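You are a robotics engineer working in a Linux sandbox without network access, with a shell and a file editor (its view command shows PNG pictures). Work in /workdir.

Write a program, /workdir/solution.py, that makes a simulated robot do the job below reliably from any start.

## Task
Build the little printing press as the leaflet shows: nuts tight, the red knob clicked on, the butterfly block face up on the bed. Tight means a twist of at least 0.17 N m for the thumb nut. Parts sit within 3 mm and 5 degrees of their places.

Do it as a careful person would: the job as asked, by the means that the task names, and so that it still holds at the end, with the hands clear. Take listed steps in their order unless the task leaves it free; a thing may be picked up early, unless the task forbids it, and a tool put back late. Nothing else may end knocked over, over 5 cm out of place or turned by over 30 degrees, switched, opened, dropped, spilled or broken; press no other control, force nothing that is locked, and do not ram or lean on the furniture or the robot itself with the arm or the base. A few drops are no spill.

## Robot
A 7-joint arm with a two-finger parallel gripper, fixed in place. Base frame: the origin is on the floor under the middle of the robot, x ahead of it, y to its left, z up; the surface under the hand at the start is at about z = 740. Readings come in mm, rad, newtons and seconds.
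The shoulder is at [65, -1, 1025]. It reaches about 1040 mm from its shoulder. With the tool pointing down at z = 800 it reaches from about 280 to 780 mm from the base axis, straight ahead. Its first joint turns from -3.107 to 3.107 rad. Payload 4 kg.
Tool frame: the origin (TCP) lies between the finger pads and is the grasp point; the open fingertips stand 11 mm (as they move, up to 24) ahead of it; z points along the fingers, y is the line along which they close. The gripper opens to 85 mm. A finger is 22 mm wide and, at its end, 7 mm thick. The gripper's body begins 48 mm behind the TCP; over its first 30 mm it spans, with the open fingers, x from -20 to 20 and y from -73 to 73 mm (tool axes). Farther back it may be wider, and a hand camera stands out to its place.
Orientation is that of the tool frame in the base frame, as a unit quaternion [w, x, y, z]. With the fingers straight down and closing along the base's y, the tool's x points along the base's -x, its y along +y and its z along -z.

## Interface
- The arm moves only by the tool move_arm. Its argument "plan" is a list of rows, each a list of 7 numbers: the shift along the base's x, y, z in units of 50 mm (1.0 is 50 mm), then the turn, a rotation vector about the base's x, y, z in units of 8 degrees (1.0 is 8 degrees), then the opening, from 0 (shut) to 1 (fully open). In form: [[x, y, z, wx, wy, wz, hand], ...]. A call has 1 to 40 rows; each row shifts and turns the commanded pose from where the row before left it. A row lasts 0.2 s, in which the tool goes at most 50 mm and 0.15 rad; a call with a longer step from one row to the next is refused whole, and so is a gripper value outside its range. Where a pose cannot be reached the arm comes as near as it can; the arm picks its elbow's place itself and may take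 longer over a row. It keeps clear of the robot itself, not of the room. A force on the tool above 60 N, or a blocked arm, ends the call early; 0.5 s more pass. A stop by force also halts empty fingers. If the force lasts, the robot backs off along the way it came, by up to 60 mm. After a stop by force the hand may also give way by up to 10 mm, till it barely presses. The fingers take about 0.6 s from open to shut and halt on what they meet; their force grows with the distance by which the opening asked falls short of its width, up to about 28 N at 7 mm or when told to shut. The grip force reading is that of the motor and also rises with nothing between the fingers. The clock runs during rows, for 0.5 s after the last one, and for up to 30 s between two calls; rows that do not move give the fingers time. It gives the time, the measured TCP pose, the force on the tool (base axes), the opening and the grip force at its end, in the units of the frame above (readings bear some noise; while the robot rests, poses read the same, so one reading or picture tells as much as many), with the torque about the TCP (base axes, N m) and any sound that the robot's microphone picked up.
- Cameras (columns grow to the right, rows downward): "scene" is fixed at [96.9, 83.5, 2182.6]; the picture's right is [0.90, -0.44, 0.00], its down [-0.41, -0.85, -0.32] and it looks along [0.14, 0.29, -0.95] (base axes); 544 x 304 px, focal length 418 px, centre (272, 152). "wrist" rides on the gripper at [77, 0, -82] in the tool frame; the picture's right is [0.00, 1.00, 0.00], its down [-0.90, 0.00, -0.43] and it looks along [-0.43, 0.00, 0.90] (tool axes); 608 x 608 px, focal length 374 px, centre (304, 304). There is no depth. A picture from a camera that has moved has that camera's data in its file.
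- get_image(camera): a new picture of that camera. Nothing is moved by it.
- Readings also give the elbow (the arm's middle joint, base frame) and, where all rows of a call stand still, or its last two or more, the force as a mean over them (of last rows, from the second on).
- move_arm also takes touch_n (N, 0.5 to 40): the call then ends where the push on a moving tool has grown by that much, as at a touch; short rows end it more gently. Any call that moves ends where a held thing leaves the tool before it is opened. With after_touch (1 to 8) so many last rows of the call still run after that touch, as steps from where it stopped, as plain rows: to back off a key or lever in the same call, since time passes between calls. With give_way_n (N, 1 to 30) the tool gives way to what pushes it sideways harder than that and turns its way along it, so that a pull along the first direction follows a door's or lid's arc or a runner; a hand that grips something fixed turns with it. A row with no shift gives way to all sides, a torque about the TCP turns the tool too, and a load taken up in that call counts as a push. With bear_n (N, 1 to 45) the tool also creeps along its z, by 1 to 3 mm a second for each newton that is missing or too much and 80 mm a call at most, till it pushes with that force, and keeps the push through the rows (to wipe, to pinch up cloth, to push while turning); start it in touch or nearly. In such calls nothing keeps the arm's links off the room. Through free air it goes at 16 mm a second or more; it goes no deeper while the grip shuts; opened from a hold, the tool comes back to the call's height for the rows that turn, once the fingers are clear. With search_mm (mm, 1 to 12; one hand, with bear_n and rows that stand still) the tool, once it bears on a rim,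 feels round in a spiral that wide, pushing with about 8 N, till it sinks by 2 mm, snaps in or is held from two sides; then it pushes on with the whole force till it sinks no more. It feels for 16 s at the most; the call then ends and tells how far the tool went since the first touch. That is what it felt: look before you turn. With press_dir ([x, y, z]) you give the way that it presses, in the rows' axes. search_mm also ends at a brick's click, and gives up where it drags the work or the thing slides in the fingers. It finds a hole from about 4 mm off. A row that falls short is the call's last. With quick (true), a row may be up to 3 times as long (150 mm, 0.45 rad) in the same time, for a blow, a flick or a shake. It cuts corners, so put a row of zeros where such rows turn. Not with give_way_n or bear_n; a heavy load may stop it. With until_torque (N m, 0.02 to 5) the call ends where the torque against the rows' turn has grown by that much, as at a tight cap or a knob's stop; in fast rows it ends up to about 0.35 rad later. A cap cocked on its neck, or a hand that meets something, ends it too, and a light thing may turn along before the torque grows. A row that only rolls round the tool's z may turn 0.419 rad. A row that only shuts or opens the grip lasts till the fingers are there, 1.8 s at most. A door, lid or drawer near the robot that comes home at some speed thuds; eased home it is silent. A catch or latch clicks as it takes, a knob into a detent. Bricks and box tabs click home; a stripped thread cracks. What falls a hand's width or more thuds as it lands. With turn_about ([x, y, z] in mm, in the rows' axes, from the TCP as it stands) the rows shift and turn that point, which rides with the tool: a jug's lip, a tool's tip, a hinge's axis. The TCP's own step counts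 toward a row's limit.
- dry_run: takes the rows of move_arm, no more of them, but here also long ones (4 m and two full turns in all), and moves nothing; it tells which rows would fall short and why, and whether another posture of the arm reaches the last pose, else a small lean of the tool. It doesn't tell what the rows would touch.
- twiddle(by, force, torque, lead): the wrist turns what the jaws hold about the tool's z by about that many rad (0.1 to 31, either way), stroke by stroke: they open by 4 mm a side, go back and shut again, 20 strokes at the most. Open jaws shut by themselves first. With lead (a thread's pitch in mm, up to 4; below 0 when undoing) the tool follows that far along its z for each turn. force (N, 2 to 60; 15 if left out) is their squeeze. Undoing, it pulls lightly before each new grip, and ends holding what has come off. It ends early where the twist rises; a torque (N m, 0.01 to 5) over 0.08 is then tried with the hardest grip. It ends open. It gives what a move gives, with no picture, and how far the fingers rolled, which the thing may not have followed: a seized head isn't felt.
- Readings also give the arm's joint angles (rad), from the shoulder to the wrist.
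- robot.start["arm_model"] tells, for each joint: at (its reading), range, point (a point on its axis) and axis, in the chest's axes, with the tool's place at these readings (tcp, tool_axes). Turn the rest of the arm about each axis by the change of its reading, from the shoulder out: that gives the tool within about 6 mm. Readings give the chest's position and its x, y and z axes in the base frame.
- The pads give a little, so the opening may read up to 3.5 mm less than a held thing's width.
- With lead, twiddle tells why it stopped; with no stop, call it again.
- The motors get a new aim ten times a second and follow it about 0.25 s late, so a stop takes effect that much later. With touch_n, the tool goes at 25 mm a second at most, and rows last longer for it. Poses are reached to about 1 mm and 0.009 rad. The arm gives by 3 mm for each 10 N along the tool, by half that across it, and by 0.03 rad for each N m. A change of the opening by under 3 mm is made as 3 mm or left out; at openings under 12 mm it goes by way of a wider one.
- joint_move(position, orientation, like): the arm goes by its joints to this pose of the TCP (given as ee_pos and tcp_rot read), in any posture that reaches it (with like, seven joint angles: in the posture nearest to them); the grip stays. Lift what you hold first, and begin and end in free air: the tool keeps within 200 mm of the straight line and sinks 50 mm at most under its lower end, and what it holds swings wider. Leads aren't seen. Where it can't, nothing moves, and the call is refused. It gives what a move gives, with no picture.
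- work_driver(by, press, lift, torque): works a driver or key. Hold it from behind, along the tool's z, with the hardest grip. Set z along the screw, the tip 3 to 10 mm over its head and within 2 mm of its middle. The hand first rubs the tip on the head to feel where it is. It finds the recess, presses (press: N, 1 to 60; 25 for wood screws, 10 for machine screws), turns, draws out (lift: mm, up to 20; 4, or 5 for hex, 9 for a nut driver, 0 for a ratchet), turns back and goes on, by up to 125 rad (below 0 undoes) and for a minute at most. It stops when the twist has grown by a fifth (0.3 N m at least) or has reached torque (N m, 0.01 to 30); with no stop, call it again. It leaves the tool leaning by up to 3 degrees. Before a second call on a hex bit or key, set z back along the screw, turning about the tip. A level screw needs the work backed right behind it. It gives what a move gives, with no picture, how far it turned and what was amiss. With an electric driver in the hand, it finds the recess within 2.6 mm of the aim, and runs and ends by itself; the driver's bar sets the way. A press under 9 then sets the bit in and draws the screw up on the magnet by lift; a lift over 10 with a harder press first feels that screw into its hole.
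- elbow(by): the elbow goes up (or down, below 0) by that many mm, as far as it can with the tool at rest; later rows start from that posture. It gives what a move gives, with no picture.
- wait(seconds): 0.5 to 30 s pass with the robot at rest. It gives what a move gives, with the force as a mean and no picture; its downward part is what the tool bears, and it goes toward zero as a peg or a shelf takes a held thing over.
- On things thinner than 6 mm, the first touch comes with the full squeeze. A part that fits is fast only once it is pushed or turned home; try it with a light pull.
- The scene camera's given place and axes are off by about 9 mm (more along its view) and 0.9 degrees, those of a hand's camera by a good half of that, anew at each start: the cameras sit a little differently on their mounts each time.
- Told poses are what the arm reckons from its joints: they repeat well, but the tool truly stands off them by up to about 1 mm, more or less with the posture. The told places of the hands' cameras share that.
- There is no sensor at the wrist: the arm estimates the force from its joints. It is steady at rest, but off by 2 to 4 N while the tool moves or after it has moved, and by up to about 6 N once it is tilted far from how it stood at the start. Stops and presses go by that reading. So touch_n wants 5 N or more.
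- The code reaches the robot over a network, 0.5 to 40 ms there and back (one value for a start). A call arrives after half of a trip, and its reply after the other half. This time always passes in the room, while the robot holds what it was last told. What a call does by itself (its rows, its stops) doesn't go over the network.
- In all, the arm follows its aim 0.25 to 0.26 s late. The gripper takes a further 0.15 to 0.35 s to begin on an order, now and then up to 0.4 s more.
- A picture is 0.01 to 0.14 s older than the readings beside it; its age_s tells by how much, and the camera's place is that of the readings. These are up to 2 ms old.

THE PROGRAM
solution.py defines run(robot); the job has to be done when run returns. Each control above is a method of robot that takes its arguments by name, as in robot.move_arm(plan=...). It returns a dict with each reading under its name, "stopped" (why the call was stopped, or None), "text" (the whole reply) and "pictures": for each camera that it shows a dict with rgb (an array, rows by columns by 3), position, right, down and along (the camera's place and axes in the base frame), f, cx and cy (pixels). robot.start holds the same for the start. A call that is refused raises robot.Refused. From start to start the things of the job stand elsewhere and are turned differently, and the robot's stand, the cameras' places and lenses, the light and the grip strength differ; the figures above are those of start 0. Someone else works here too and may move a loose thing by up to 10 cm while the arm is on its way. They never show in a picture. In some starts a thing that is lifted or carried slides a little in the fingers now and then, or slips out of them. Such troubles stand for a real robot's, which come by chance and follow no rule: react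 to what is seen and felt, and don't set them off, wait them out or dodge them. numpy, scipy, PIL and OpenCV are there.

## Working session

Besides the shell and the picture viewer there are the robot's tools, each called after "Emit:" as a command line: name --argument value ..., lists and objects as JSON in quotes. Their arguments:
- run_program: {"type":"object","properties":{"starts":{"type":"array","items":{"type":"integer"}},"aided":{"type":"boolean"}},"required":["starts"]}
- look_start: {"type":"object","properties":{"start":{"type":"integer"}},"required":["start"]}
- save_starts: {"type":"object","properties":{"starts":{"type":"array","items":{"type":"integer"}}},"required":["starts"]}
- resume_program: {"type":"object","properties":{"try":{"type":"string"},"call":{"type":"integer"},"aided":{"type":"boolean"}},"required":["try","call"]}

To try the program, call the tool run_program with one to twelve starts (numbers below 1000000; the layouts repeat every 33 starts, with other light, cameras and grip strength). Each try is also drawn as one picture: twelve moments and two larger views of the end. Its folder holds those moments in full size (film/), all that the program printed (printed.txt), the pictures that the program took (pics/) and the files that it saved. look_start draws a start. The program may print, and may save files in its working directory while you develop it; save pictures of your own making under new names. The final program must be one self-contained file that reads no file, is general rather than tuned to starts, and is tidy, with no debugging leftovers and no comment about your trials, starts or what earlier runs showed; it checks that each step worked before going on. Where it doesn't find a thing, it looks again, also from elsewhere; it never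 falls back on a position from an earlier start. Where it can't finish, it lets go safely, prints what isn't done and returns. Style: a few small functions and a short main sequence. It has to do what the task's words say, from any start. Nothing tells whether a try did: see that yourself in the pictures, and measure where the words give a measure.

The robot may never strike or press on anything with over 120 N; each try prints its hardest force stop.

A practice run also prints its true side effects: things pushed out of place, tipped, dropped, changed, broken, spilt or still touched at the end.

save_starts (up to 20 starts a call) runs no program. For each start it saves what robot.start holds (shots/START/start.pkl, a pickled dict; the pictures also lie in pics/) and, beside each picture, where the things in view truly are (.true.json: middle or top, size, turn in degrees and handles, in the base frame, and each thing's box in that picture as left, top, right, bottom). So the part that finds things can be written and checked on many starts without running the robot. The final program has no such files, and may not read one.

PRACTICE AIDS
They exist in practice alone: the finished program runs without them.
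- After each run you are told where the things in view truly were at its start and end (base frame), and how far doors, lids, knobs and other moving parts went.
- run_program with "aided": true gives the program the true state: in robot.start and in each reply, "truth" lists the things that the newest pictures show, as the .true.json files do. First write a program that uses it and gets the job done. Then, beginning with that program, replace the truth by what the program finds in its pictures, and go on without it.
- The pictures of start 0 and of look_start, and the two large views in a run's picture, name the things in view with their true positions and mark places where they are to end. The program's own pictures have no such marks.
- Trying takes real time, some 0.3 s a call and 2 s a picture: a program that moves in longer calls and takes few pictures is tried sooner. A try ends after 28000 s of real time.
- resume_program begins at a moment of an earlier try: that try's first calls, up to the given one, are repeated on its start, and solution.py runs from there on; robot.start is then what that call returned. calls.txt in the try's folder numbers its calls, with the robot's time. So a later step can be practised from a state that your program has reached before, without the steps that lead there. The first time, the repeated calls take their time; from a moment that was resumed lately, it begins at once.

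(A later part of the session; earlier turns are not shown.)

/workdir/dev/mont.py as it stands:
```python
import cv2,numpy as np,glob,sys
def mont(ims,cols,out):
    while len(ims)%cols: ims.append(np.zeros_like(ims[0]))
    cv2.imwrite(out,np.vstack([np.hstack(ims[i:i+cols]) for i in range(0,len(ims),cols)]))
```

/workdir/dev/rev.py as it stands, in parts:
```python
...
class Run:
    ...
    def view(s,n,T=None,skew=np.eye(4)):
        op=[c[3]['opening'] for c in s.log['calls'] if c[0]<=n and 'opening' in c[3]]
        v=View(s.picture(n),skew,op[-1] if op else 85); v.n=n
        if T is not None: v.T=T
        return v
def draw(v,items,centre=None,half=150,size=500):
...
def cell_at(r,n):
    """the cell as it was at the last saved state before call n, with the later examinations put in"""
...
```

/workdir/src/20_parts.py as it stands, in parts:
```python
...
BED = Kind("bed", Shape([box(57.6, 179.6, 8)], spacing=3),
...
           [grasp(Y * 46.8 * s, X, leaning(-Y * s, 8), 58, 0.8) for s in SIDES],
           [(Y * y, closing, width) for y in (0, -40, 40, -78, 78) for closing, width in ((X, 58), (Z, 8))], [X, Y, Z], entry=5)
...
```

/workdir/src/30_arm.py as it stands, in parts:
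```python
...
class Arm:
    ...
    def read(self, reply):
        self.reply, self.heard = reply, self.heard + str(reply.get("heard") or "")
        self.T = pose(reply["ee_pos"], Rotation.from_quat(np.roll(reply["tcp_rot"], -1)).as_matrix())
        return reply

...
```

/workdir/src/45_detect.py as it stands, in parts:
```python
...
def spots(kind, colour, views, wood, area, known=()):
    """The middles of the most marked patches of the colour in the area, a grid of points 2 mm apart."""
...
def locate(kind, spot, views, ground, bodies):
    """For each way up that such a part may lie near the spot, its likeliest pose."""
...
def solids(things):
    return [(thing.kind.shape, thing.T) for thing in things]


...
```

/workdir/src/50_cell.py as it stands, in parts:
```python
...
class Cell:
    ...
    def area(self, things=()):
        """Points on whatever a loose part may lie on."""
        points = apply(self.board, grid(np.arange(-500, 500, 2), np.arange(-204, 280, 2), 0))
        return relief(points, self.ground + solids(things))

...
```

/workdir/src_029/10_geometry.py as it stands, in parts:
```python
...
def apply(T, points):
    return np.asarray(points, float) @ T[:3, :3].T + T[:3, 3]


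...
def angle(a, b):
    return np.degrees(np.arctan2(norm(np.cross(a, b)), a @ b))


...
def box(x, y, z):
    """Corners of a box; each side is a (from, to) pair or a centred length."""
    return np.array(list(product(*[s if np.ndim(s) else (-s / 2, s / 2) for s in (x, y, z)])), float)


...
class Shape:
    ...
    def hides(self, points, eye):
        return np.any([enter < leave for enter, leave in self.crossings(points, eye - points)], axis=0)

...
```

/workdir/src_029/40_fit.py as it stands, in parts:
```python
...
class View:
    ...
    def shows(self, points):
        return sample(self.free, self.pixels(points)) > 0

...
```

```bash
tail -n +75 /tmp/all.txt | grep -v "unclear \[\]$" | cut -c1-250; wc -l /tmp/all.txt
```

```text
031_start298 135 146 unclear [('bed', 0.45, 39), ('thumb nut', 0.63, 18)] ('MISS', 'press bed', [148.0, 13.0, 4.0], 0) ('MISS', 'thumb nut', [337.0, 83.0, 6.0], 0) ('FALSE', 'bed', [345.0, 97.0, 12.0], 0.45, 39) ('FALSE', 'thumb nut', [450.0, -262.0,
031_start301 242 34 unclear [('bearing block', 0.52, 16)] ('MISS', 'bearing block', [33.0, 0.0, 104.0], 90) ('FALSE', 'bearing block', [-464.0, 99.0, 1.0], 0.52, 16)
031_start301 274 40 unclear [('bearing block', 0.47, 21)] ('MISS', 'bearing block', [33.0, 0.0, 104.0], 90) ('FALSE', 'bearing block', [342.0, -103.0, 7.0], 0.47, 21)
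031_start302 35 191 unclear [('bed', 0.49, 102), ('drive roller', 0.57, 88), ('bearing block', 0.59, 46), ('bearing block', 0.54, 30)] ('MISS', 'press bed', [139.0, -16.0, 4.0], 0) ('FALSE', 'bed', [137.0, -2.0, 3.0], 0.49, 102)
031_start302 266 20 unclear [('knob', 0.56, 56)]
031_start303 35 142 unclear [('bed', 0.43, 81)] ('MISS', 'press bed', [-149.0, -32.0, 4.0], 0) ('FALSE', 'bed', [-143.0, -13.0, 4.0], 0.43, 81)
031_start302 387 10 unclear [('knob', 0.54, 51)]
031_start303 495 10 unclear [('thumb nut', 0.56, 30)]
105 /tmp/all.txt
```

```bash
cd /workdir && cat > dev/t_x.py <<'E'
exec(open('/workdir/dev/rev.py').read())
ims=[]
for name in ('031_start302','031_start303','029_start267'):
    r=Run(name); n=35; cell=cell_at(r,n+1)
    ns=[m for m in r.ns if m<=n][-17:]; views=[r.view(m,skew=cell.skew) for m in ns]
    press=[cell.base]; area=cell.area(press); true=np.array([t for m,ts in r.log['truth'] if m<=n for t in ts or [] if t['name']=='press bed'][-1]['centre'])
    spot=next(spots(BED,WHITE,views,cell.wood,area,cell.leaflet)); print(np.round(spot-true))
    t=next(locate(BED,spot,views,cell.ground,solids(press))); print('  ',round(t.quality,2),round(t.merit),np.round(t.T[:3,3]-true),round(angle(t.T[:3,2],Z)),t.clear)
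    old=[t for t in cell.things if t.kind is BED][0]; print('  old',np.round(old.T[:3,3]-true))
    bodies=solids(press)
    vs = [view for view in views if view.shows(spot + box(16, 16, 0)[None]).all()]
    vs = sorted(vs, key=lambda view: norm(view.T[:3, 3] - spot)+ 999 * any(s.hides(apply(inv(T), [spot]), apply(inv(T), view.T[:3, 3]))[0] for s, T in bodies))[:4]
    ims+=[draw(v,[(BED.shape,t.T)],None,304,380) for v in vs]
mont(ims,4,'/workdir/pics/a.png')
E
OMP_NUM_THREADS=1 python dev/t_x.py
```

```text
[ 15. -33.   6.]
   0.49 102 [-10. -10.  -1.] 1 False
  old [ 1.  1. -0.]
[ 43. -11.   6.]
   0.43 81 [17. 12.  0.] 1 False
  old [ 0. -2.  0.]
[-10. -34.   5.]
   0.56 94 [-34. -59.   0.] 1 False
  old [-0. -0. -0.]
```

View /workdir/pics/a.png

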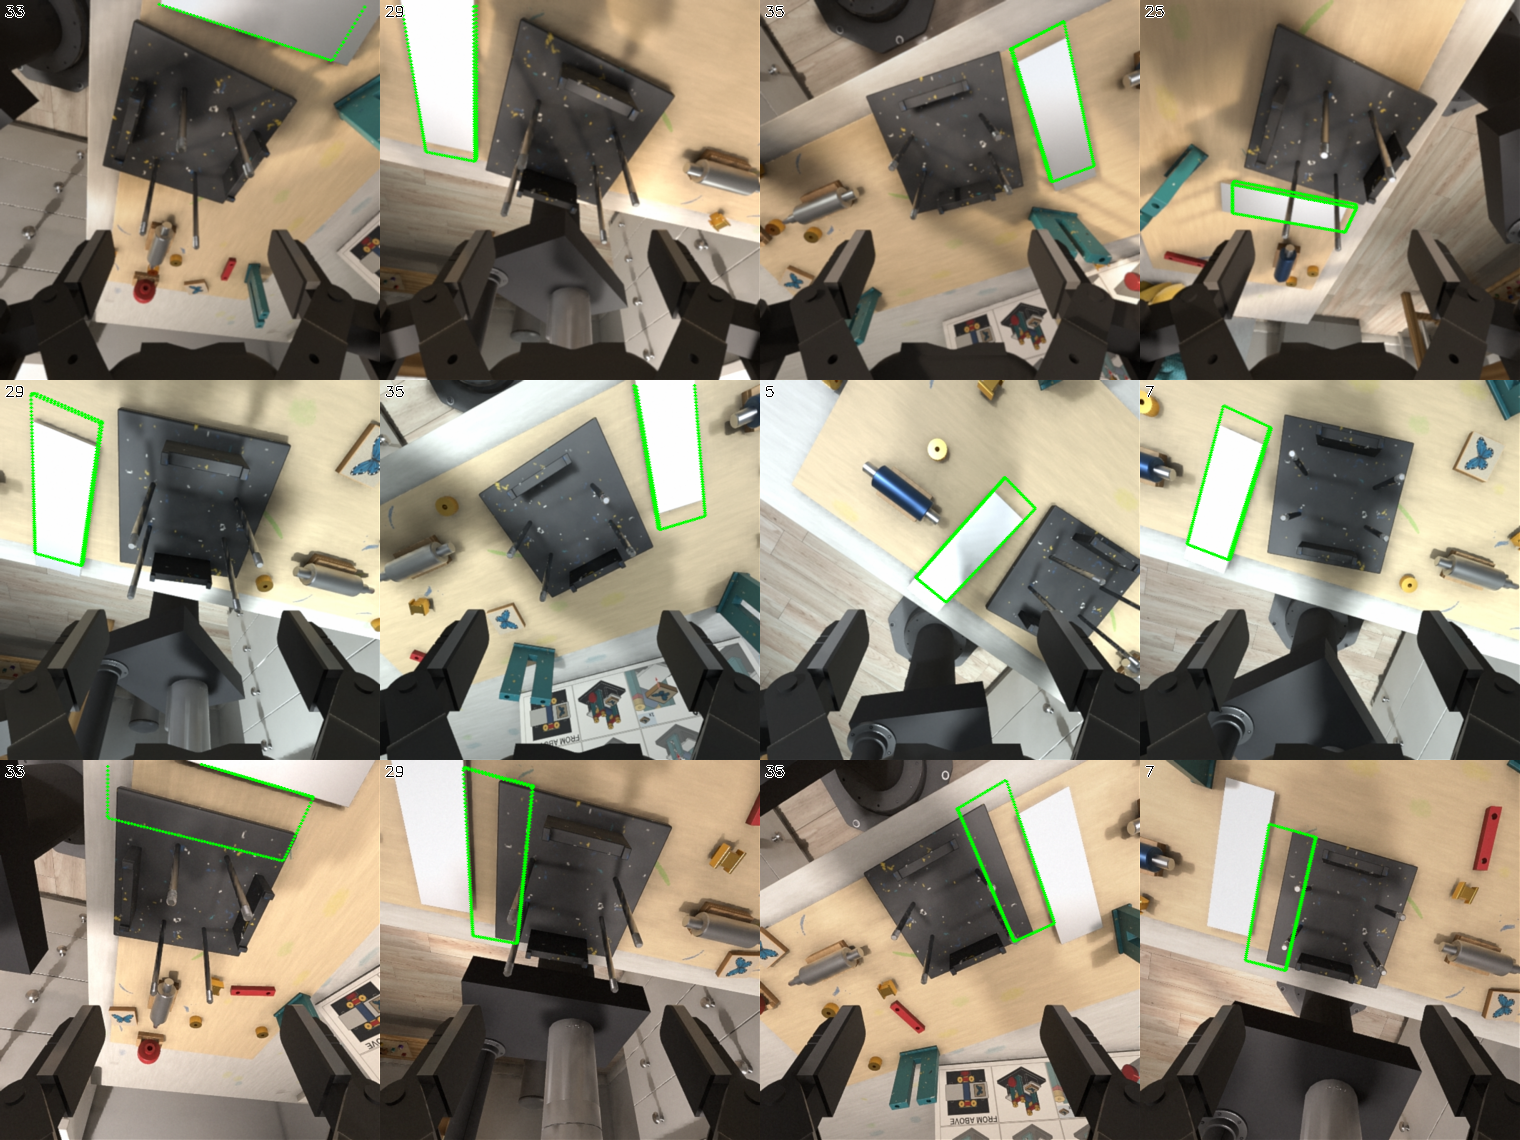

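```bash
cd /workdir && ls && wc -l src/* && cat build.sh && ps aux | grep python | head
```

```text
build.sh
dev
pics
runs
shots
solution.py
src
src_024
src_025
src_029
start0
tab.py
tab2.py
  154 src/10_geometry.py
  131 src/20_parts.py
  144 src/30_arm.py
  134 src/40_fit.py
  165 src/45_detect.py
  155 src/50_cell.py
  159 src/60_plan.py
  363 src/70_skills.py
   53 src/80_main.py
 1458 total
#!/bin/bash
# build.sh [dev main file] [python assignments]  -> solution.py
cd /workdir
python - "$@" <<'PY'
import sys,glob
s="\n\n".join(open(f).read().strip("\n")+"\n" for f in sorted(glob.glob("src/*.py")))
if len(sys.argv)>1:
    s+=open("dev/hook.py").read()+"\nSTATE=None\nLAST=15\n"
    for a in sys.argv[2:]:
        if a.startswith("resume="):
            import pickle,base64
            folder,step=a[7:].split(":")
            st=[x for x in pickle.load(open(glob.glob(f"runs/{folder}*/log.pkl")[0],"rb"))["states"] if x["step"]==eval(step)][-1]
            print("resume at call",st["n"]); s+=f"STATE={base64.b64encode(pickle.dumps(st))!r}\n"
        else: s+=a+"\n"
    s+=open(sys.argv[1]).read()
open("solution.py","w").write(s)
PY
agent     6005  0.0  0.0   4320  2624 ?        S    03:52   0:00 grep python
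```

```bash
cd /workdir && cat src/10_geometry.py src/20_parts.py
```

```text
"""Builds the little printing press: finds each part with the hand camera, fits its model, and puts it in place."""
from contextlib import suppress
from functools import cached_property, lru_cache
from itertools import islice, product

import cv2
import numpy as np
from numpy.linalg import inv, norm
from scipy.spatial import ConvexHull
from scipy.spatial.transform import Rotation

# ---------------------------------------------------------------- geometry (mm, degrees, 4 x 4 poses)

X, Y, Z = np.eye(3)


def unit(v):
    return v / np.maximum(norm(v, axis=-1, keepdims=True), 1e-9)


def pose(at=(0, 0, 0), turn=(0, 0, 0)):
    """A pose from a place and a rotation vector or a rotation matrix."""
    T = np.eye(4)
    T[:3, :3] = turn if np.ndim(turn) == 2 else cv2.Rodrigues(np.radians(np.array(turn, float)))[0]
    T[:3, 3] = at
    return T


def axes(at, y, z):
    return pose(at, np.array([np.cross(y, z), y, z]).T)


def apply(T, points):
    return np.asarray(points, float) @ T[:3, :3].T + T[:3, 3]


def rotvec(T):
    return Rotation.from_matrix(T[:3, :3]).as_rotvec(degrees=True)


def offset(A, B):
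    """The shift and the turn that take pose A to pose B."""
    return np.r_[B[:3, 3] - A[:3, 3], rotvec(B @ inv(A))]


def apart(A, B):
    return norm(A[:3, 3] - B[:3, 3])


def nudge(T, step):
    return pose(T[:3, 3] + step[:3], pose(turn=step[3:])[:3, :3] @ T[:3, :3])


def heading(v):
    return np.degrees(np.arctan2(v[1], v[0]))


def angle(a, b):
    return np.degrees(np.arctan2(norm(np.cross(a, b)), a @ b))


def swing(a, b):
    """The shortest turn that takes direction a to direction b."""
    return unit(np.cross(a, b) + 1e-7 * np.cross(a, (1, 2, 0))) * angle(a, b)


def box(x, y, z):
    """Corners of a box; each side is a (from, to) pair or a centred length."""
    return np.array(list(product(*[s if np.ndim(s) else (-s / 2, s / 2) for s in (x, y, z)])), float)


def ring(diameter, z, at=(0, 0), sides=32):
    a = np.arange(sides) * 2 * np.pi / sides
    return np.c_[at[0] + diameter / 2 * np.cos(a), at[1] + diameter / 2 * np.sin(a), np.full(sides, z)]


def rod(diameter, z0, z1, at=(0, 0), sides=32):
    return np.r_[ring(diameter, z0, at, sides), ring(diameter, z1, at, sides)]


def shaft(diameter, x0, x1):
    return rod(diameter, x0, x1)[:, ::-1]


class Shape:
    """A union of convex solids with closed lines drawn on them, and points along all its edges."""

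    def __init__(self, solids, lines=(), spacing=2.0):
        self.solids, self.corners, self.planes = solids, np.concatenate(solids), []
        edges = [(a, b, n, n, 0) for line, n in lines for a, b in zip(line, np.roll(line, 1, 0))]
        for corners in solids:
            hull = ConvexHull(corners)
            self.planes.append(np.unique(hull.equations.round(5) + 0.0, axis=0))
            for i, (face, others) in enumerate(zip(hull.simplices, hull.neighbors)):
                for k, j in enumerate(others):
                    m, n = hull.equations[[i, j], :3]
                    if i < j and m @ n < 0.9999:
                        edges.append((corners[face[k - 1]], corners[face[k - 2]], m, n, 1))
        rows = []
        for a, b, m, n, solid in edges:
            count = int(np.ceil(norm(b - a) / spacing))
            rows += [np.r_[a + (b - a) * (k + 0.5) / count, (b - a) / count, m, n, solid] for k in range(count)]
        points, steps, left, right, solid = np.split(np.array(rows), (3, 6, 9, 12), axis=1)
        drawn, corner = solid[:, 0] == 0, (left * right).sum(1) < 0.8
        filled = np.array([self.distance(points + 0.2 * unit(d)) < 0 for d in (left + right, left - right, right - left)])
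        keep = drawn | ~filled.any(0) | (corner & (filled.sum(0) == 2) & ~filled[0])
        self.points, self.steps, self.left, self.right = points[keep], steps[keep], left[keep], right[keep]
        self.sharp = (drawn | corner)[keep]
        sparse = points[np.unique((points / 3).round(), axis=0, return_index=True)[1]]
        self.probes = np.r_[self.corners, sparse, [corners.mean(0) for corners in solids]]
        self.low, self.high = self.corners.min(0), self.corners.max(0)

    def distance(self, points):
        return np.min([(points @ p[:, :3].T + p[:, 3]).max(1) for p in self.planes], axis=0)

    def crossings(self, points, rays):
        """For each solid, after how many of their lengths the rays from the points enter it and leave it."""
        for p in self.planes:
            slope = rays @ p[:, :3].T + 1e-9
            t = -(points @ p[:, :3].T + p[:, 3] + 0.15) / slope
            yield np.where(slope < 0, t, 0).max(1, initial=0), np.where(slope > 0, t, 1).min(1, initial=1)

    def hides(self, points, eye):
        return np.any([enter < leave for enter, leave in self.crossings(points, eye - points)], axis=0)

    def edges(self, eye):
        """Which edge points show from the eye."""
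        a, b = (((eye - self.points) * n).sum(1) > 0 for n in (self.left, self.right))
        index = np.flatnonzero((a != b) | (self.sharp & a & b))
        return index[~self.hides(self.points[index], eye)]


def clearance(shape, T, obstacles, enough=12.0):
    """The least gap between a shape and some (shape, pose) obstacles, counted up to `enough`."""
    gap = enough
    for other, U in obstacles:
        for a, b, M in ((shape, other, inv(U) @ T), (other, shape, inv(T) @ U)):
            points = apply(M, a.probes)
            points = points[((points > b.low - gap) & (points < b.high + gap)).all(1)]
            if len(points):
                gap = min(gap, b.distance(points).min())
    return gap


def relief(points, obstacles, ceiling=900.0):
    """The points, set down from the ceiling on whatever lies under them."""
    above = points.reshape(-1, 3) * (1, 1, 0) + Z * ceiling
    fall = np.ones(len(above))
    for shape, T in obstacles:
        corners = apply(T, shape.corners)
        near = ((above > corners.min(0)) & (above < corners.max(0)))[:, :2].all(1)
        for enter, leave in shape.crossings(apply(inv(T), above[near]), -ceiling * T[2, :3]):
            fall[near] = np.minimum(fall[near], np.where(enter < leave, enter, 1))
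    return (above - ceiling * fall[:, None] * Z).reshape(points.shape)
# ---------------------------------------------------------------- the hand and the parts

SIDES = (-1, 1)
BOARD_TOP = 749.0
MOUNT = pose((77, 0, -81.8), Rotation.from_matrix([[0, -0.9028, -0.43], [1, 0, 0], [0, -0.43, 0.9028]]).as_matrix())


def fingertip(opening):
    """How far the fingertips stand ahead of the TCP."""
    return np.sqrt(57.15 ** 2 - (opening / 2 - 4.9) ** 2) - 32


@lru_cache(None)
def jaws(opening):
    """The fingers and the palm: what the camera sees of the hand."""
    t, h = fingertip(opening), opening / 2
    finger = [box(22, (h, h + 7.5), (t - 38, t)), box(16, (h + 7, h + 13), (t - 45, t - 7)),
              box(28, (h, h + 13), (t - 52, t - 38)),
              np.r_[box(18, (h + 13, h + 31), (t - 58, t - 43)), box(18, (54, 70), (-96, -80))],
              np.r_[box(39, (h - 2, h + 12), (t - 56, t - 50)), box(39, (8, 18), (-86, -78))]]
    palm = np.r_[box(34, 30, (-49, -48)), box(34, 86, (-105, -75))]
    return Shape(finger + [solid * (1, -1, 1) for solid in finger] + [palm], spacing=50)


@lru_cache(None)
def hand(opening):
    return Shape(jaws(opening).solids + [rod(84, -320, -104, sides=8), box((-57, -30), 44, (-123, -83)),
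                                         box((60, 105), 44, (-118, -78)), box((0, 80), 104, (-176, -147))], spacing=3)


def grasp(point, closing, approach, width, depth):
    """The tool's pose with the fingertips `depth` past the point."""
    return axes(point + approach * (depth - fingertip(width)), closing, approach)


def leaning(towards, degrees):
    return np.sin(np.radians(degrees)) * towards - np.cos(np.radians(degrees)) * Z


def holes(diameter, height, places):
    return [(ring(diameter, s * height / 2, at), s * Z) for s in SIDES for at in places]


class Kind:
    """A kind of part. Its own z is up, as it sits in the press.

    grip, grasps: the width and the grasps that put it in place; pinches: (point, closing axis, width) for moving it;
    rests: directions that may point up; turns: axes of half turns that leave it as it was; axis: that of a round part;
    spins: the turns about that axis with which it may go in; entry: the length of its way into its place;
    seat: how much of that may be left where it counts as in; tips: a lean from which it settles upright by itself.
    """

    def __init__(self, name, shape, colours, rests, grip=0, grasps=(), pinches=(), turns=(), axis=None,
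                 spins=(), entry=0, seat=4, tips=0):
        self.name, self.shape, self.colours, self.grip, self.axis = name, shape, colours, grip, axis
        self.entry, self.seat, self.tips = entry, seat, tips
        self.grasps = [g @ pose(turn=Z * a) for g in grasps for a in (0, 180)]
        self.pinches, self.rests = pinches, unit(np.array(rests, float))
        self.turns = [np.eye(4)] + [pose(turn=t * 180) for t in turns]
        self.spins = [pose(turn=axis * a) for a in spins] or [T for T in self.turns if T[2, 2] > 0]
        extent = shape.high - shape.low
        self.size = norm(extent)
        self.likenesses = [pose(turn=R) for R in Rotation.create_group("O").as_matrix()
                           if np.allclose(abs(R) @ extent, extent, atol=3)]


# Ranges of log(red / green), log(green / blue) and log(brightness), each counted from the colour of the board.
TEAL, NAVY = ((-2, -0.22), (-0.32, 0.1), (-4, 1)), ((-2, -0.22), (-2, -0.33), (-4, 1))
BLUE, RED = ((-2, -0.25), (-0.6, -0.2), (-4, 1)), ((0.3, 3), (-0.5, 0.15), (-4, 1))
BRASS, WHITE = ((-0.2, 0.32), (0.25, 3), (-4, 1)), ((-0.2, -0.03), (-0.4, -0.1), (-0.9, 1))
STEEL, BLACK = ((-0.2, -0.03), (-0.3, -0.06), (-1.3, -0.1)), ((-0.2, -0.03), (-0.3, -0.08), (-4, -0.45))

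WING = [(0, 3), (4, 6.6), (10, 12), (16, 14.2), (19.2, 13.5), (19.9, 10.5), (16.6, 4.2), (11.6, 0), (10, -1.2),
        (12.4, -3), (13.2, -6.5), (11.7, -10.8), (7, -12.8), (3, -11.3), (0.8, -7)]
BUTTERFLY = np.array([(x, y, 5) for x, y in WING] + [(-x, y, 5) for x, y in WING[:0:-1]])
POSTS = [(44.5 * a, 25 * b) for a in SIDES for b in SIDES]
O, OVER, ROUND = np.zeros(3), pose(turn=X * 180), [pose(turn=Z * a)[:3, 0] for a in range(0, 180, 15)]
PANELS = [(np.array([(x, y, 0), (x + 100.7, y, 0), (x + 100.7, y + 86, 0), (x, y + 86, 0)]), Z)
          for x, y in ((-201.4, 15), (-100.7, 101), (0, 15), (100.7, 101))]

TABLE = Shape([box(3000, 3000, (-100, -9))], spacing=500)
BOARD = Shape([box(780, 330, (-9, 0))], spacing=4)
CRADLES = Shape([box((x - w, x + w), (-107, -63), (0, 16)) for x, w in ((200, 30), (-260, 30), (341, 15))], spacing=4)
LEAFLET = Shape([box(420, (6, 303), (-12, 0))], PANELS, spacing=6)
BASE = Kind("base", Shape([box(100, 100, (0, 3.7)), box(159.5, 169.5, (3.7, 15.3))]
                          + [rod(5.8, 15.3, 128, at, 16) for at in POSTS]
                          + [box(71.5, (59.8 * s, 68.2 * s), (15.3, 55.5)) for s in SIDES]
                          + [box((30.3 * a, 35.8 * a), (59.8 * s, 68.2 * s), (55.5, 60.5)) for a in SIDES for s in SIDES],
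                          spacing=2.5), [BLACK, STEEL], [Z], turns=[Z])
FRAME = Kind("side frame",
             Shape([box(23.6, 71.6, (-46.5, -41.5)), box(13.7, 15, (-41.5, -27.7))]
                   + [box(13.7, (7.5 * s, 35.8 * s), (-41.5, 46.5)) for s in SIDES], holes(7.4, 93, [(0, -25), (0, 25)])),
             [TEAL], [Z, (1, 0, -0.056), (1, 0, 0.2), (1, 0, -0.3), (1, 0, 0.7), (0.4, 0, 1), (0, 0.3, 1), Y, -Z],
             72, [grasp(Z * 46.5, Y, -Z, 72, 18)],
             [(Z * z, Y, 72) for z in (0, 25)] + [(Y * y + Z * z, X, 14) for y in (-22, 22) for z in (0, 25)]
             + [(Z * 36, X, 14)], [Z], entry=113)
DRIVE = Kind("drive roller", Shape([shaft(30, -35.5, 35.5), shaft(13.8, -54, -35.5), shaft(13.8, 35.5, 54),
                                    shaft(8.8, 54, 68.3)]),
             [STEEL], [Z], 30, [grasp(O, Y, -Z, 30, 5.5)], [(O, Y, 30)], axis=X, entry=82)
BED = Kind("bed", Shape([box(57.6, 179.6, 8)], spacing=3),
           [WHITE], [Z, X, (0.3, 0, 1), (0.8, 0, 1), (0, 0.2, 1), (0, 0.45, 1), (0, 0.8, 1), (0.4, 0.4, 1)], 58,
           [grasp(Y * 46.8 * s, X, leaning(-Y * s, 8), 58, 0.8) for s in SIDES],
           [(Y * y, closing, width) for y in (0, -40, 40, -78, 78) for closing, width in ((X, 58), (Z, 8))], [X, Y, Z], entry=5)
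ROLLER = Kind("top roller", Shape([shaft(29.6, -35.5, 35.5)] + [shaft(13.8, 35.5 * s, 54 * s) for s in SIDES]),
              [NAVY], [Z], 30, [grasp(O, Y, -Z, 30, 5.5)], [(O, Y, 30)], [Z], axis=X, entry=44)
BEARING = Kind("bearing block",
               Shape([box(13, 13.9, (-10.7, -1.2)), box(15.3, 13.9, (-1.2, 10.7))]
                     + [box((7.65 * s, 10.15 * s), 21.4, (-1.2, 10.7)) for s in SIDES], spacing=1.2),
               [BRASS], [Z, -Z, X, Y, (0.93, 0, 0.36), (0, 0.93, 0.36)], 21, [grasp(Z * 11, X, -Z, 21, 9)],
               [(Z * 4, X, 21), (Z * 4, Y, 22)], [Z], entry=22, tips=12)
BAR = Kind("bridge bar", Shape([box(13.7, 71.8, 10)], holes(7.4, 10, [(0, -25), (0, 25)])),
           [RED], [Z, X, (0.37, 0, 0.93), (0, 0.18, 1)], 14, [grasp(O, X, -Z, 14, 3)],
           [(O, X, 14), (O, Y, 72), (O, Z, 10)], [Z], entry=20, tips=30)
NUT = Kind("thumb nut", Shape([rod(23, -6.5, 6.5)], holes(6.4, 13, [(0, 0)]), 1.5),
           [BRASS], [Z, X, (0.55, 0, 0.84)], 23, [grasp(O, d, -Z, 23, 3.5) for d in ROUND],
           [(O, d, 23) for d in ROUND] + [(O, Z, 13)], axis=Z, spins=range(0, 360, 30), entry=10, seat=7.5, tips=30)
KNOB = Kind("knob", Shape([shaft(43, -8, 8), shaft(20, -13.2, -8)], [(ring(10.6, -13.2)[:, ::-1], -X)]),
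            [RED], [Z, X, -X], 44, [grasp(O, Y, leaning(-X, a), 44, 6) for a in (25, 15, 10, 35)],
            [(O, Y, 44), (Z * 13, X, 16)], axis=X, spins=(0, -20, 20), entry=14, seat=7)
BLOCK = Kind("butterfly block", Shape([box(45.7, 45.7, 10)], [(BUTTERFLY, Z)]),
             [BLUE, BRASS], [Z, -Z], 46, [grasp(Y * -4, X, -Z, 46, 3), grasp(Y * -4, X, leaning(Y, 8), 46, 1.8)],
             [(O, X, 46), (O, Y, 46)])

# The leaflet's steps in their order: a kind and its place in the frame of the base.
STEPS = ([(FRAME, (44.5 * s, 0, 62.5)) for s in SIDES]
         + [(DRIVE, (0, 0, 41)), (BED, (0, 0, 60)), (ROLLER, (0, 0, 79))]
         + [(BEARING, (44.5 * s, 0, 97)) for s in SIDES] + [(BAR, (44.5 * s, 0, 114)) for s in SIDES]
         + [(NUT, (*POSTS[i], 125.5)) for i in (0, 3, 1, 2)]
         + [(KNOB, (68, 0, 41)), (BLOCK, (0, -55, 69))])
```

```bash
cd /workdir && cat src/45_detect.py; cat dev/t_x.py; cat dev/t_all.py
```

```text
# ---------------------------------------------------------------- finding things in pictures

LOOSE, LEVEL = (5, 5, 3, 5, 5, 8), (5, 5, 0.01, 0.01, 0.01, 5)


class Thing:
    """A part and its pose; `place` is its pose in the frame of the base, once it is built in."""

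    def __init__(self, kind, T, quality=1.0, merit=0.0):
        self.kind, self.T, self.quality, self.merit, self.place = kind, T, quality, merit, None
        self.clear = merit > max(kind.size * 0.8, 35 if quality > 0.6 else 90)


def grid(xs, ys, z):
    return np.stack([*np.meshgrid(xs, ys), np.full((len(ys), len(xs)), z)], -1)


def lattice(x, y, step, levels=(0,)):
    return np.array(list(product(np.arange(-x, x + 0.1, step), np.arange(-y, y + 0.1, step), levels)))


def mosaic(views, maps, points):
    """The mean of the views' maps at these points, over the views that show them."""
    seen = [view.shows(points) for view in views]
    total = sum(sample(image, view.pixels(points)) * s for view, image, s in zip(views, maps, seen))
    return np.float32(total / np.maximum(sum(seen), 1)), np.float32(sum(seen) > 0)


def woodiness(view):
    """How much each pixel looks like pale wood, counted from the grey of the table."""
    warmth = np.log((view.image[..., 0] + 10) / (view.image[..., 2] + 10))
    table = grid(np.arange(200, 800, 10), np.arange(-300, 800, 10), BOARD_TOP)
    grey = np.percentile(np.r_[0, sample(warmth, view.pixels(table))[view.shows(table)]], 20)
    return np.float32(np.interp(warmth - grey, (0.08, 0.25, 0.7, 0.9), (0, 1, 1, 0)))


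def guess_board(views):
    """The board: a wooden oblong on a grey ground, with its long side towards the robot."""
    inside = np.pad(np.ones((31, 76), np.float32), 4)
    around = np.pad(np.zeros((35, 80), np.float32), 2, constant_values=1)
    maps, found = [woodiness(view) for view in views], []
    for yaw in np.arange(-180, 30, 1.5):
        points, score = apply(pose(turn=Z * yaw), grid(np.arange(-750, 750, 10), np.arange(130, 950, 10), BOARD_TOP)), 0
        for view, image in zip(views, maps):
            wood, seen, rim, rim_seen = (cv2.matchTemplate(m, k / k.sum(), cv2.TM_CCORR)
                                         for k in (inside, around) for m in mosaic([view], [image], points))
            score += (wood * rim_seen - rim * seen) / (seen + rim_seen + 0.05)
        _, best, _, (i, j) = cv2.minMaxLoc(score)
        found.append((best, pose(points[j + 19, i + 41:i + 43].mean(0), Z * yaw)))
    return max(found, key=lambda f: f[0])[1]


def find_board(guess, views):
    poses = [guess @ pose(turn=Z * a) for a in np.arange(-5, 5.1, 0.5)]
    return seek(BOARD, poses, lattice(54, 54, 3), views, LEVEL, most=200)[0]


def find_leaflet(board, views):
    """The leaflet leans on its stand behind the board."""
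    poses = [board @ pose((0, 240, -9), Z * a) @ pose(turn=X * 61) for a in np.arange(-24, 24.1, 1)]
    return seek(LEAFLET, poses, lattice(141, 33, 3) @ board[:3, :3].T, views, (5, 5, 0.01, 0.3, 0.3, 2), most=300)[0]


def board_colour(board, views):
    points = apply(board, grid(np.arange(-370, 370, 10), np.arange(-150, 150, 10), 0))
    return np.median(np.concatenate([sample(v.image, v.pixels(points))[v.shows(points)] for v in views]), axis=0)


def painted(view, colour, wood):
    """Which pixels have the colour."""
    r, g, b = np.log((view.image + 8) / (wood + 8)).transpose(2, 0, 1)
    return np.float32(np.all([(low < c) & (c < high) for c, (low, high) in zip((r - g, g - b, (r + g + b) / 3), colour)], 0))


def spots(kind, colour, views, wood, area, known=()):
    """The middles of the most marked patches of the colour in the area, a grid of points 2 mm apart."""
    points = area + Z * min(kind.shape.high[2], 25)
    image, _ = mosaic(views, [painted(view, colour, wood) * view.beside(known) for view in views], points)
    if colour is WHITE:
        image *= area[..., 2] > BOARD_TOP - 1  # The table round the board is white too.
    near, far = (cv2.GaussianBlur(image, (0, 0), kind.size / k, borderType=cv2.BORDER_REPLICATE) for k in (14, 5))
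    blobs = near - far
    peaks = (blobs == cv2.dilate(blobs, np.ones((9, 9)))) & (blobs > 0.015)
    for peak, spot in sorted(zip(blobs[peaks], points[peaks]), key=lambda pair: -pair[0])[:14]:
        patch = points[blobs > 0.3 * peak]
        for _ in range(3):
            spot = patch[norm((patch - spot)[:, :2], axis=1) < 0.55 * kind.size].mean(0)
        yield spot


def supports(spot, reach, ground, bodies):
    """The heights at which a thing near the spot may lie or lean."""
    points = spot + lattice(reach, reach, reach / 2)
    tops = np.unique(np.r_[relief(points, ground + bodies), relief(points, ground)][:, 2].round())[:3]
    return np.r_[tops, (tops[1:] + tops[:-1]) / 2]


def resting(kind, up, yaw, at):
    """The part's pose when it rests at this point with its direction `up` pointing up."""
    T = pose(turn=Z * yaw) @ pose(turn=swing(up, Z))
    return pose(at - Z * apply(T, kind.shape.corners)[:, 2].min()) @ T


def upright(kind, T):
    """The same part, described so that first its own z, then its x, points as far up as its symmetry allows."""
    T = max((T @ turn for turn in kind.turns), key=lambda U: U[2, :3] @ (0.5, 0.4, 1))
    if kind.axis is X:
        return T @ pose(turn=X * heading(T[2, [2, 1]] * (1, -1)))
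    return T @ pose(turn=Z * heading(T[2])) if kind.axis is Z else T


def sighting(kind, T, quality, views):
    merit = quality ** 2 * scan(kind.shape, [T], O[None], views, 999)[0, 0] * len(views) ** 0.5
    return Thing(kind, upright(kind, T), quality, merit)


def locate(kind, spot, views, ground, bodies):
    """For each way up that such a part may lie near the spot, its likeliest pose."""
    views = [view for view in views if view.shows(spot + box(16, 16, 0)[None]).all()]
    views = sorted(views, key=lambda view: norm(view.T[:3, 3] - spot)
                   + 999 * any(s.hides(apply(inv(T), [spot]), apply(inv(T), view.T[:3, 3]))[0] for s, T in bodies))[:4]
    reach = min(6 + kind.size / 5, 28)
    shifts = lattice(reach, reach, 2.3, supports(spot, min(kind.size / 3, 20), ground, bodies))
    for up in kind.rests if views else ():
        count = 1 if kind.axis is not None and abs(kind.axis @ up) > 0.99 else int(10 + 0.7 * kind.size)
        poses = [resting(kind, up, 360 * i / count, spot * (1, 1, 0)) for i in range(count)]
        thing = sighting(kind, *seek(kind.shape, poses, shifts, views, LOOSE, bodies), views)
        yield thing
        if thing.clear and kind.size > 100:
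            break


def solids(things):
    return [(thing.kind.shape, thing.T) for thing in things]


def choose(sightings, wanted, bodies):
    """The best sightings of the wanted parts, of which no two overlap."""
    chosen = []
    for thing in sorted(sightings, key=lambda thing: -thing.merit):
        if (thing.quality > 0.4 and sum(t.kind is thing.kind for t in chosen) < wanted.count(thing.kind)
                and all(apart(t.T, thing.T) > 11 for t in chosen)
                and clearance(thing.kind.shape, thing.T, bodies + solids(chosen), 0) > -2.5):
            chosen.append(thing)
    return chosen


def find_parts(wanted, views, wood, area, ground, leaflet, known):
    """Tries the kinds of each colour at the patches of that colour, till all are clearly seen."""
    found, sightings = [], []
    for colour in (TEAL, NAVY, WHITE, RED, BLUE, STEEL, BRASS):
        missing = [k for i, k in enumerate(wanted)
                   if colour in k.colours and wanted[:i].count(k) >= sum(t.kind is k for t in found)]
        if not missing:
            continue
        alike = leaflet + solids(t for t in known + found if colour in t.kind.colours)
        bodies, chosen = solids(known + found), []
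        for spot in spots(min(missing, key=lambda k: k.size), colour, views, wood, area, alike):
            if all(shape.distance(apply(inv(T), [spot])) > 3 for shape, T in solids(found + chosen)):
                sightings += [t for kind in dict.fromkeys(missing) for t in locate(kind, spot, views, ground, bodies)]
                chosen = choose(sightings, missing, bodies)
            if sum(thing.clear for thing in chosen) == len(missing):
                break
        found += [t for t in choose(sightings, missing, bodies) if t.clear or colour == t.kind.colours[-1]]
    return found
exec(open('/workdir/dev/rev.py').read())
ims=[]
for name in ('031_start302','031_start303','029_start267'):
    r=Run(name); n=35; cell=cell_at(r,n+1)
    ns=[m for m in r.ns if m<=n][-17:]; views=[r.view(m,skew=cell.skew) for m in ns]
    press=[cell.base]; area=cell.area(press); true=np.array([t for m,ts in r.log['truth'] if m<=n for t in ts or [] if t['name']=='press bed'][-1]['centre'])
    spot=next(spots(BED,WHITE,views,cell.wood,area,cell.leaflet)); print(np.round(spot-true))
    t=next(locate(BED,spot,views,cell.ground,solids(press))); print('  ',round(t.quality,2),round(t.merit),np.round(t.T[:3,3]-true),round(angle(t.T[:3,2],Z)),t.clear)
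    old=[t for t in cell.things if t.kind is BED][0]; print('  old',np.round(old.T[:3,3]-true))
    bodies=solids(press)
    vs = [view for view in views if view.shows(spot + box(16, 16, 0)[None]).all()]
    vs = sorted(vs, key=lambda view: norm(view.T[:3, 3] - spot)+ 999 * any(s.hides(apply(inv(T), [spot]), apply(inv(T), view.T[:3, 3]))[0] for s, T in bodies))[:4]
    ims+=[draw(v,[(BED.shape,t.T)],None,304,380) for v in vs]
mont(ims,4,'/workdir/pics/a.png')
exec(open('/workdir/dev/rev.py').read())
from multiprocessing import Pool
import time
cv2.setNumThreads(1)
def note(*a): pass
def one(name):
    r=Run(name); k=0
    for l in r.log.get('notes',[]):
        if ' found ' not in l or 'TROUBLE' in l: continue
        n=int(l.split()[0]); first=k==0; k+=1
        if k>int(sys.argv[2]): break
        cell=cell_at(r,n+first); t0=time.time()
        ns=[m for m in r.ns if m<=n][-17 if first else -10:]; views=[r.view(m,skew=cell.skew) for m in ns]; msg=[]
        if first:
            raw=[r.view(m) for m in ns[:10]]; T=cell.base.T; cell.base=None; b=cell.find_base(raw); cell.base=Thing(BASE,T)
            if apart(b.T,T)>15 or abs(b.T[:3,0]@T[:3,0])<.99: msg.append(('BASE',offset(T,b.T).round()))
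        press=[cell.base]+[t for t in cell.things if t.place is not None]
        wanted=[k for k,at in STEPS if not cell.built(at)]
        found=find_parts(wanted,views,cell.wood,cell.area(press),cell.ground,cell.leaflet,press)
        tr={(t['name'],tuple(np.round(np.array(t['centre'])/8))):t for m,ts in r.log['truth'] if ns[0]<=m<=n for t in ts or []}
        tr=[t for t in tr.values() if t['name'] in KINDS_BY_NAME and all(norm(p.T[:3,3]-t['centre'])>10 for p in press[1:])]
        for t in tr:
            if not any(f.kind is KINDS_BY_NAME[t['name']] and norm(f.T[:3,3]-t['centre'])<12 for f in found): msg.append(('MISS',t['name'],apply(inv(cell.base.T),t['centre']).round().tolist(),t['tilt']))
        for f in found:
            if not any(f.kind is KINDS_BY_NAME[t['name']] and norm(f.T[:3,3]-t['centre'])<12 for t in tr): msg.append(('FALSE',f.kind.name,apply(inv(cell.base.T),f.T[:3,3]).round().tolist(),round(f.quality,2),round(f.merit)))
        print(name,n,round(time.time()-t0),'unclear',[(f.kind.name,round(f.quality,2),round(f.merit)) for f in found if not f.clear],*msg,flush=True)
ds=[d.split('/')[-1] for d in sorted(glob.glob('/workdir/runs/'+sys.argv[1]+'*')) if glob.glob(d+'/log.pkl')]
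Pool(2).map(one,ds,1)
```

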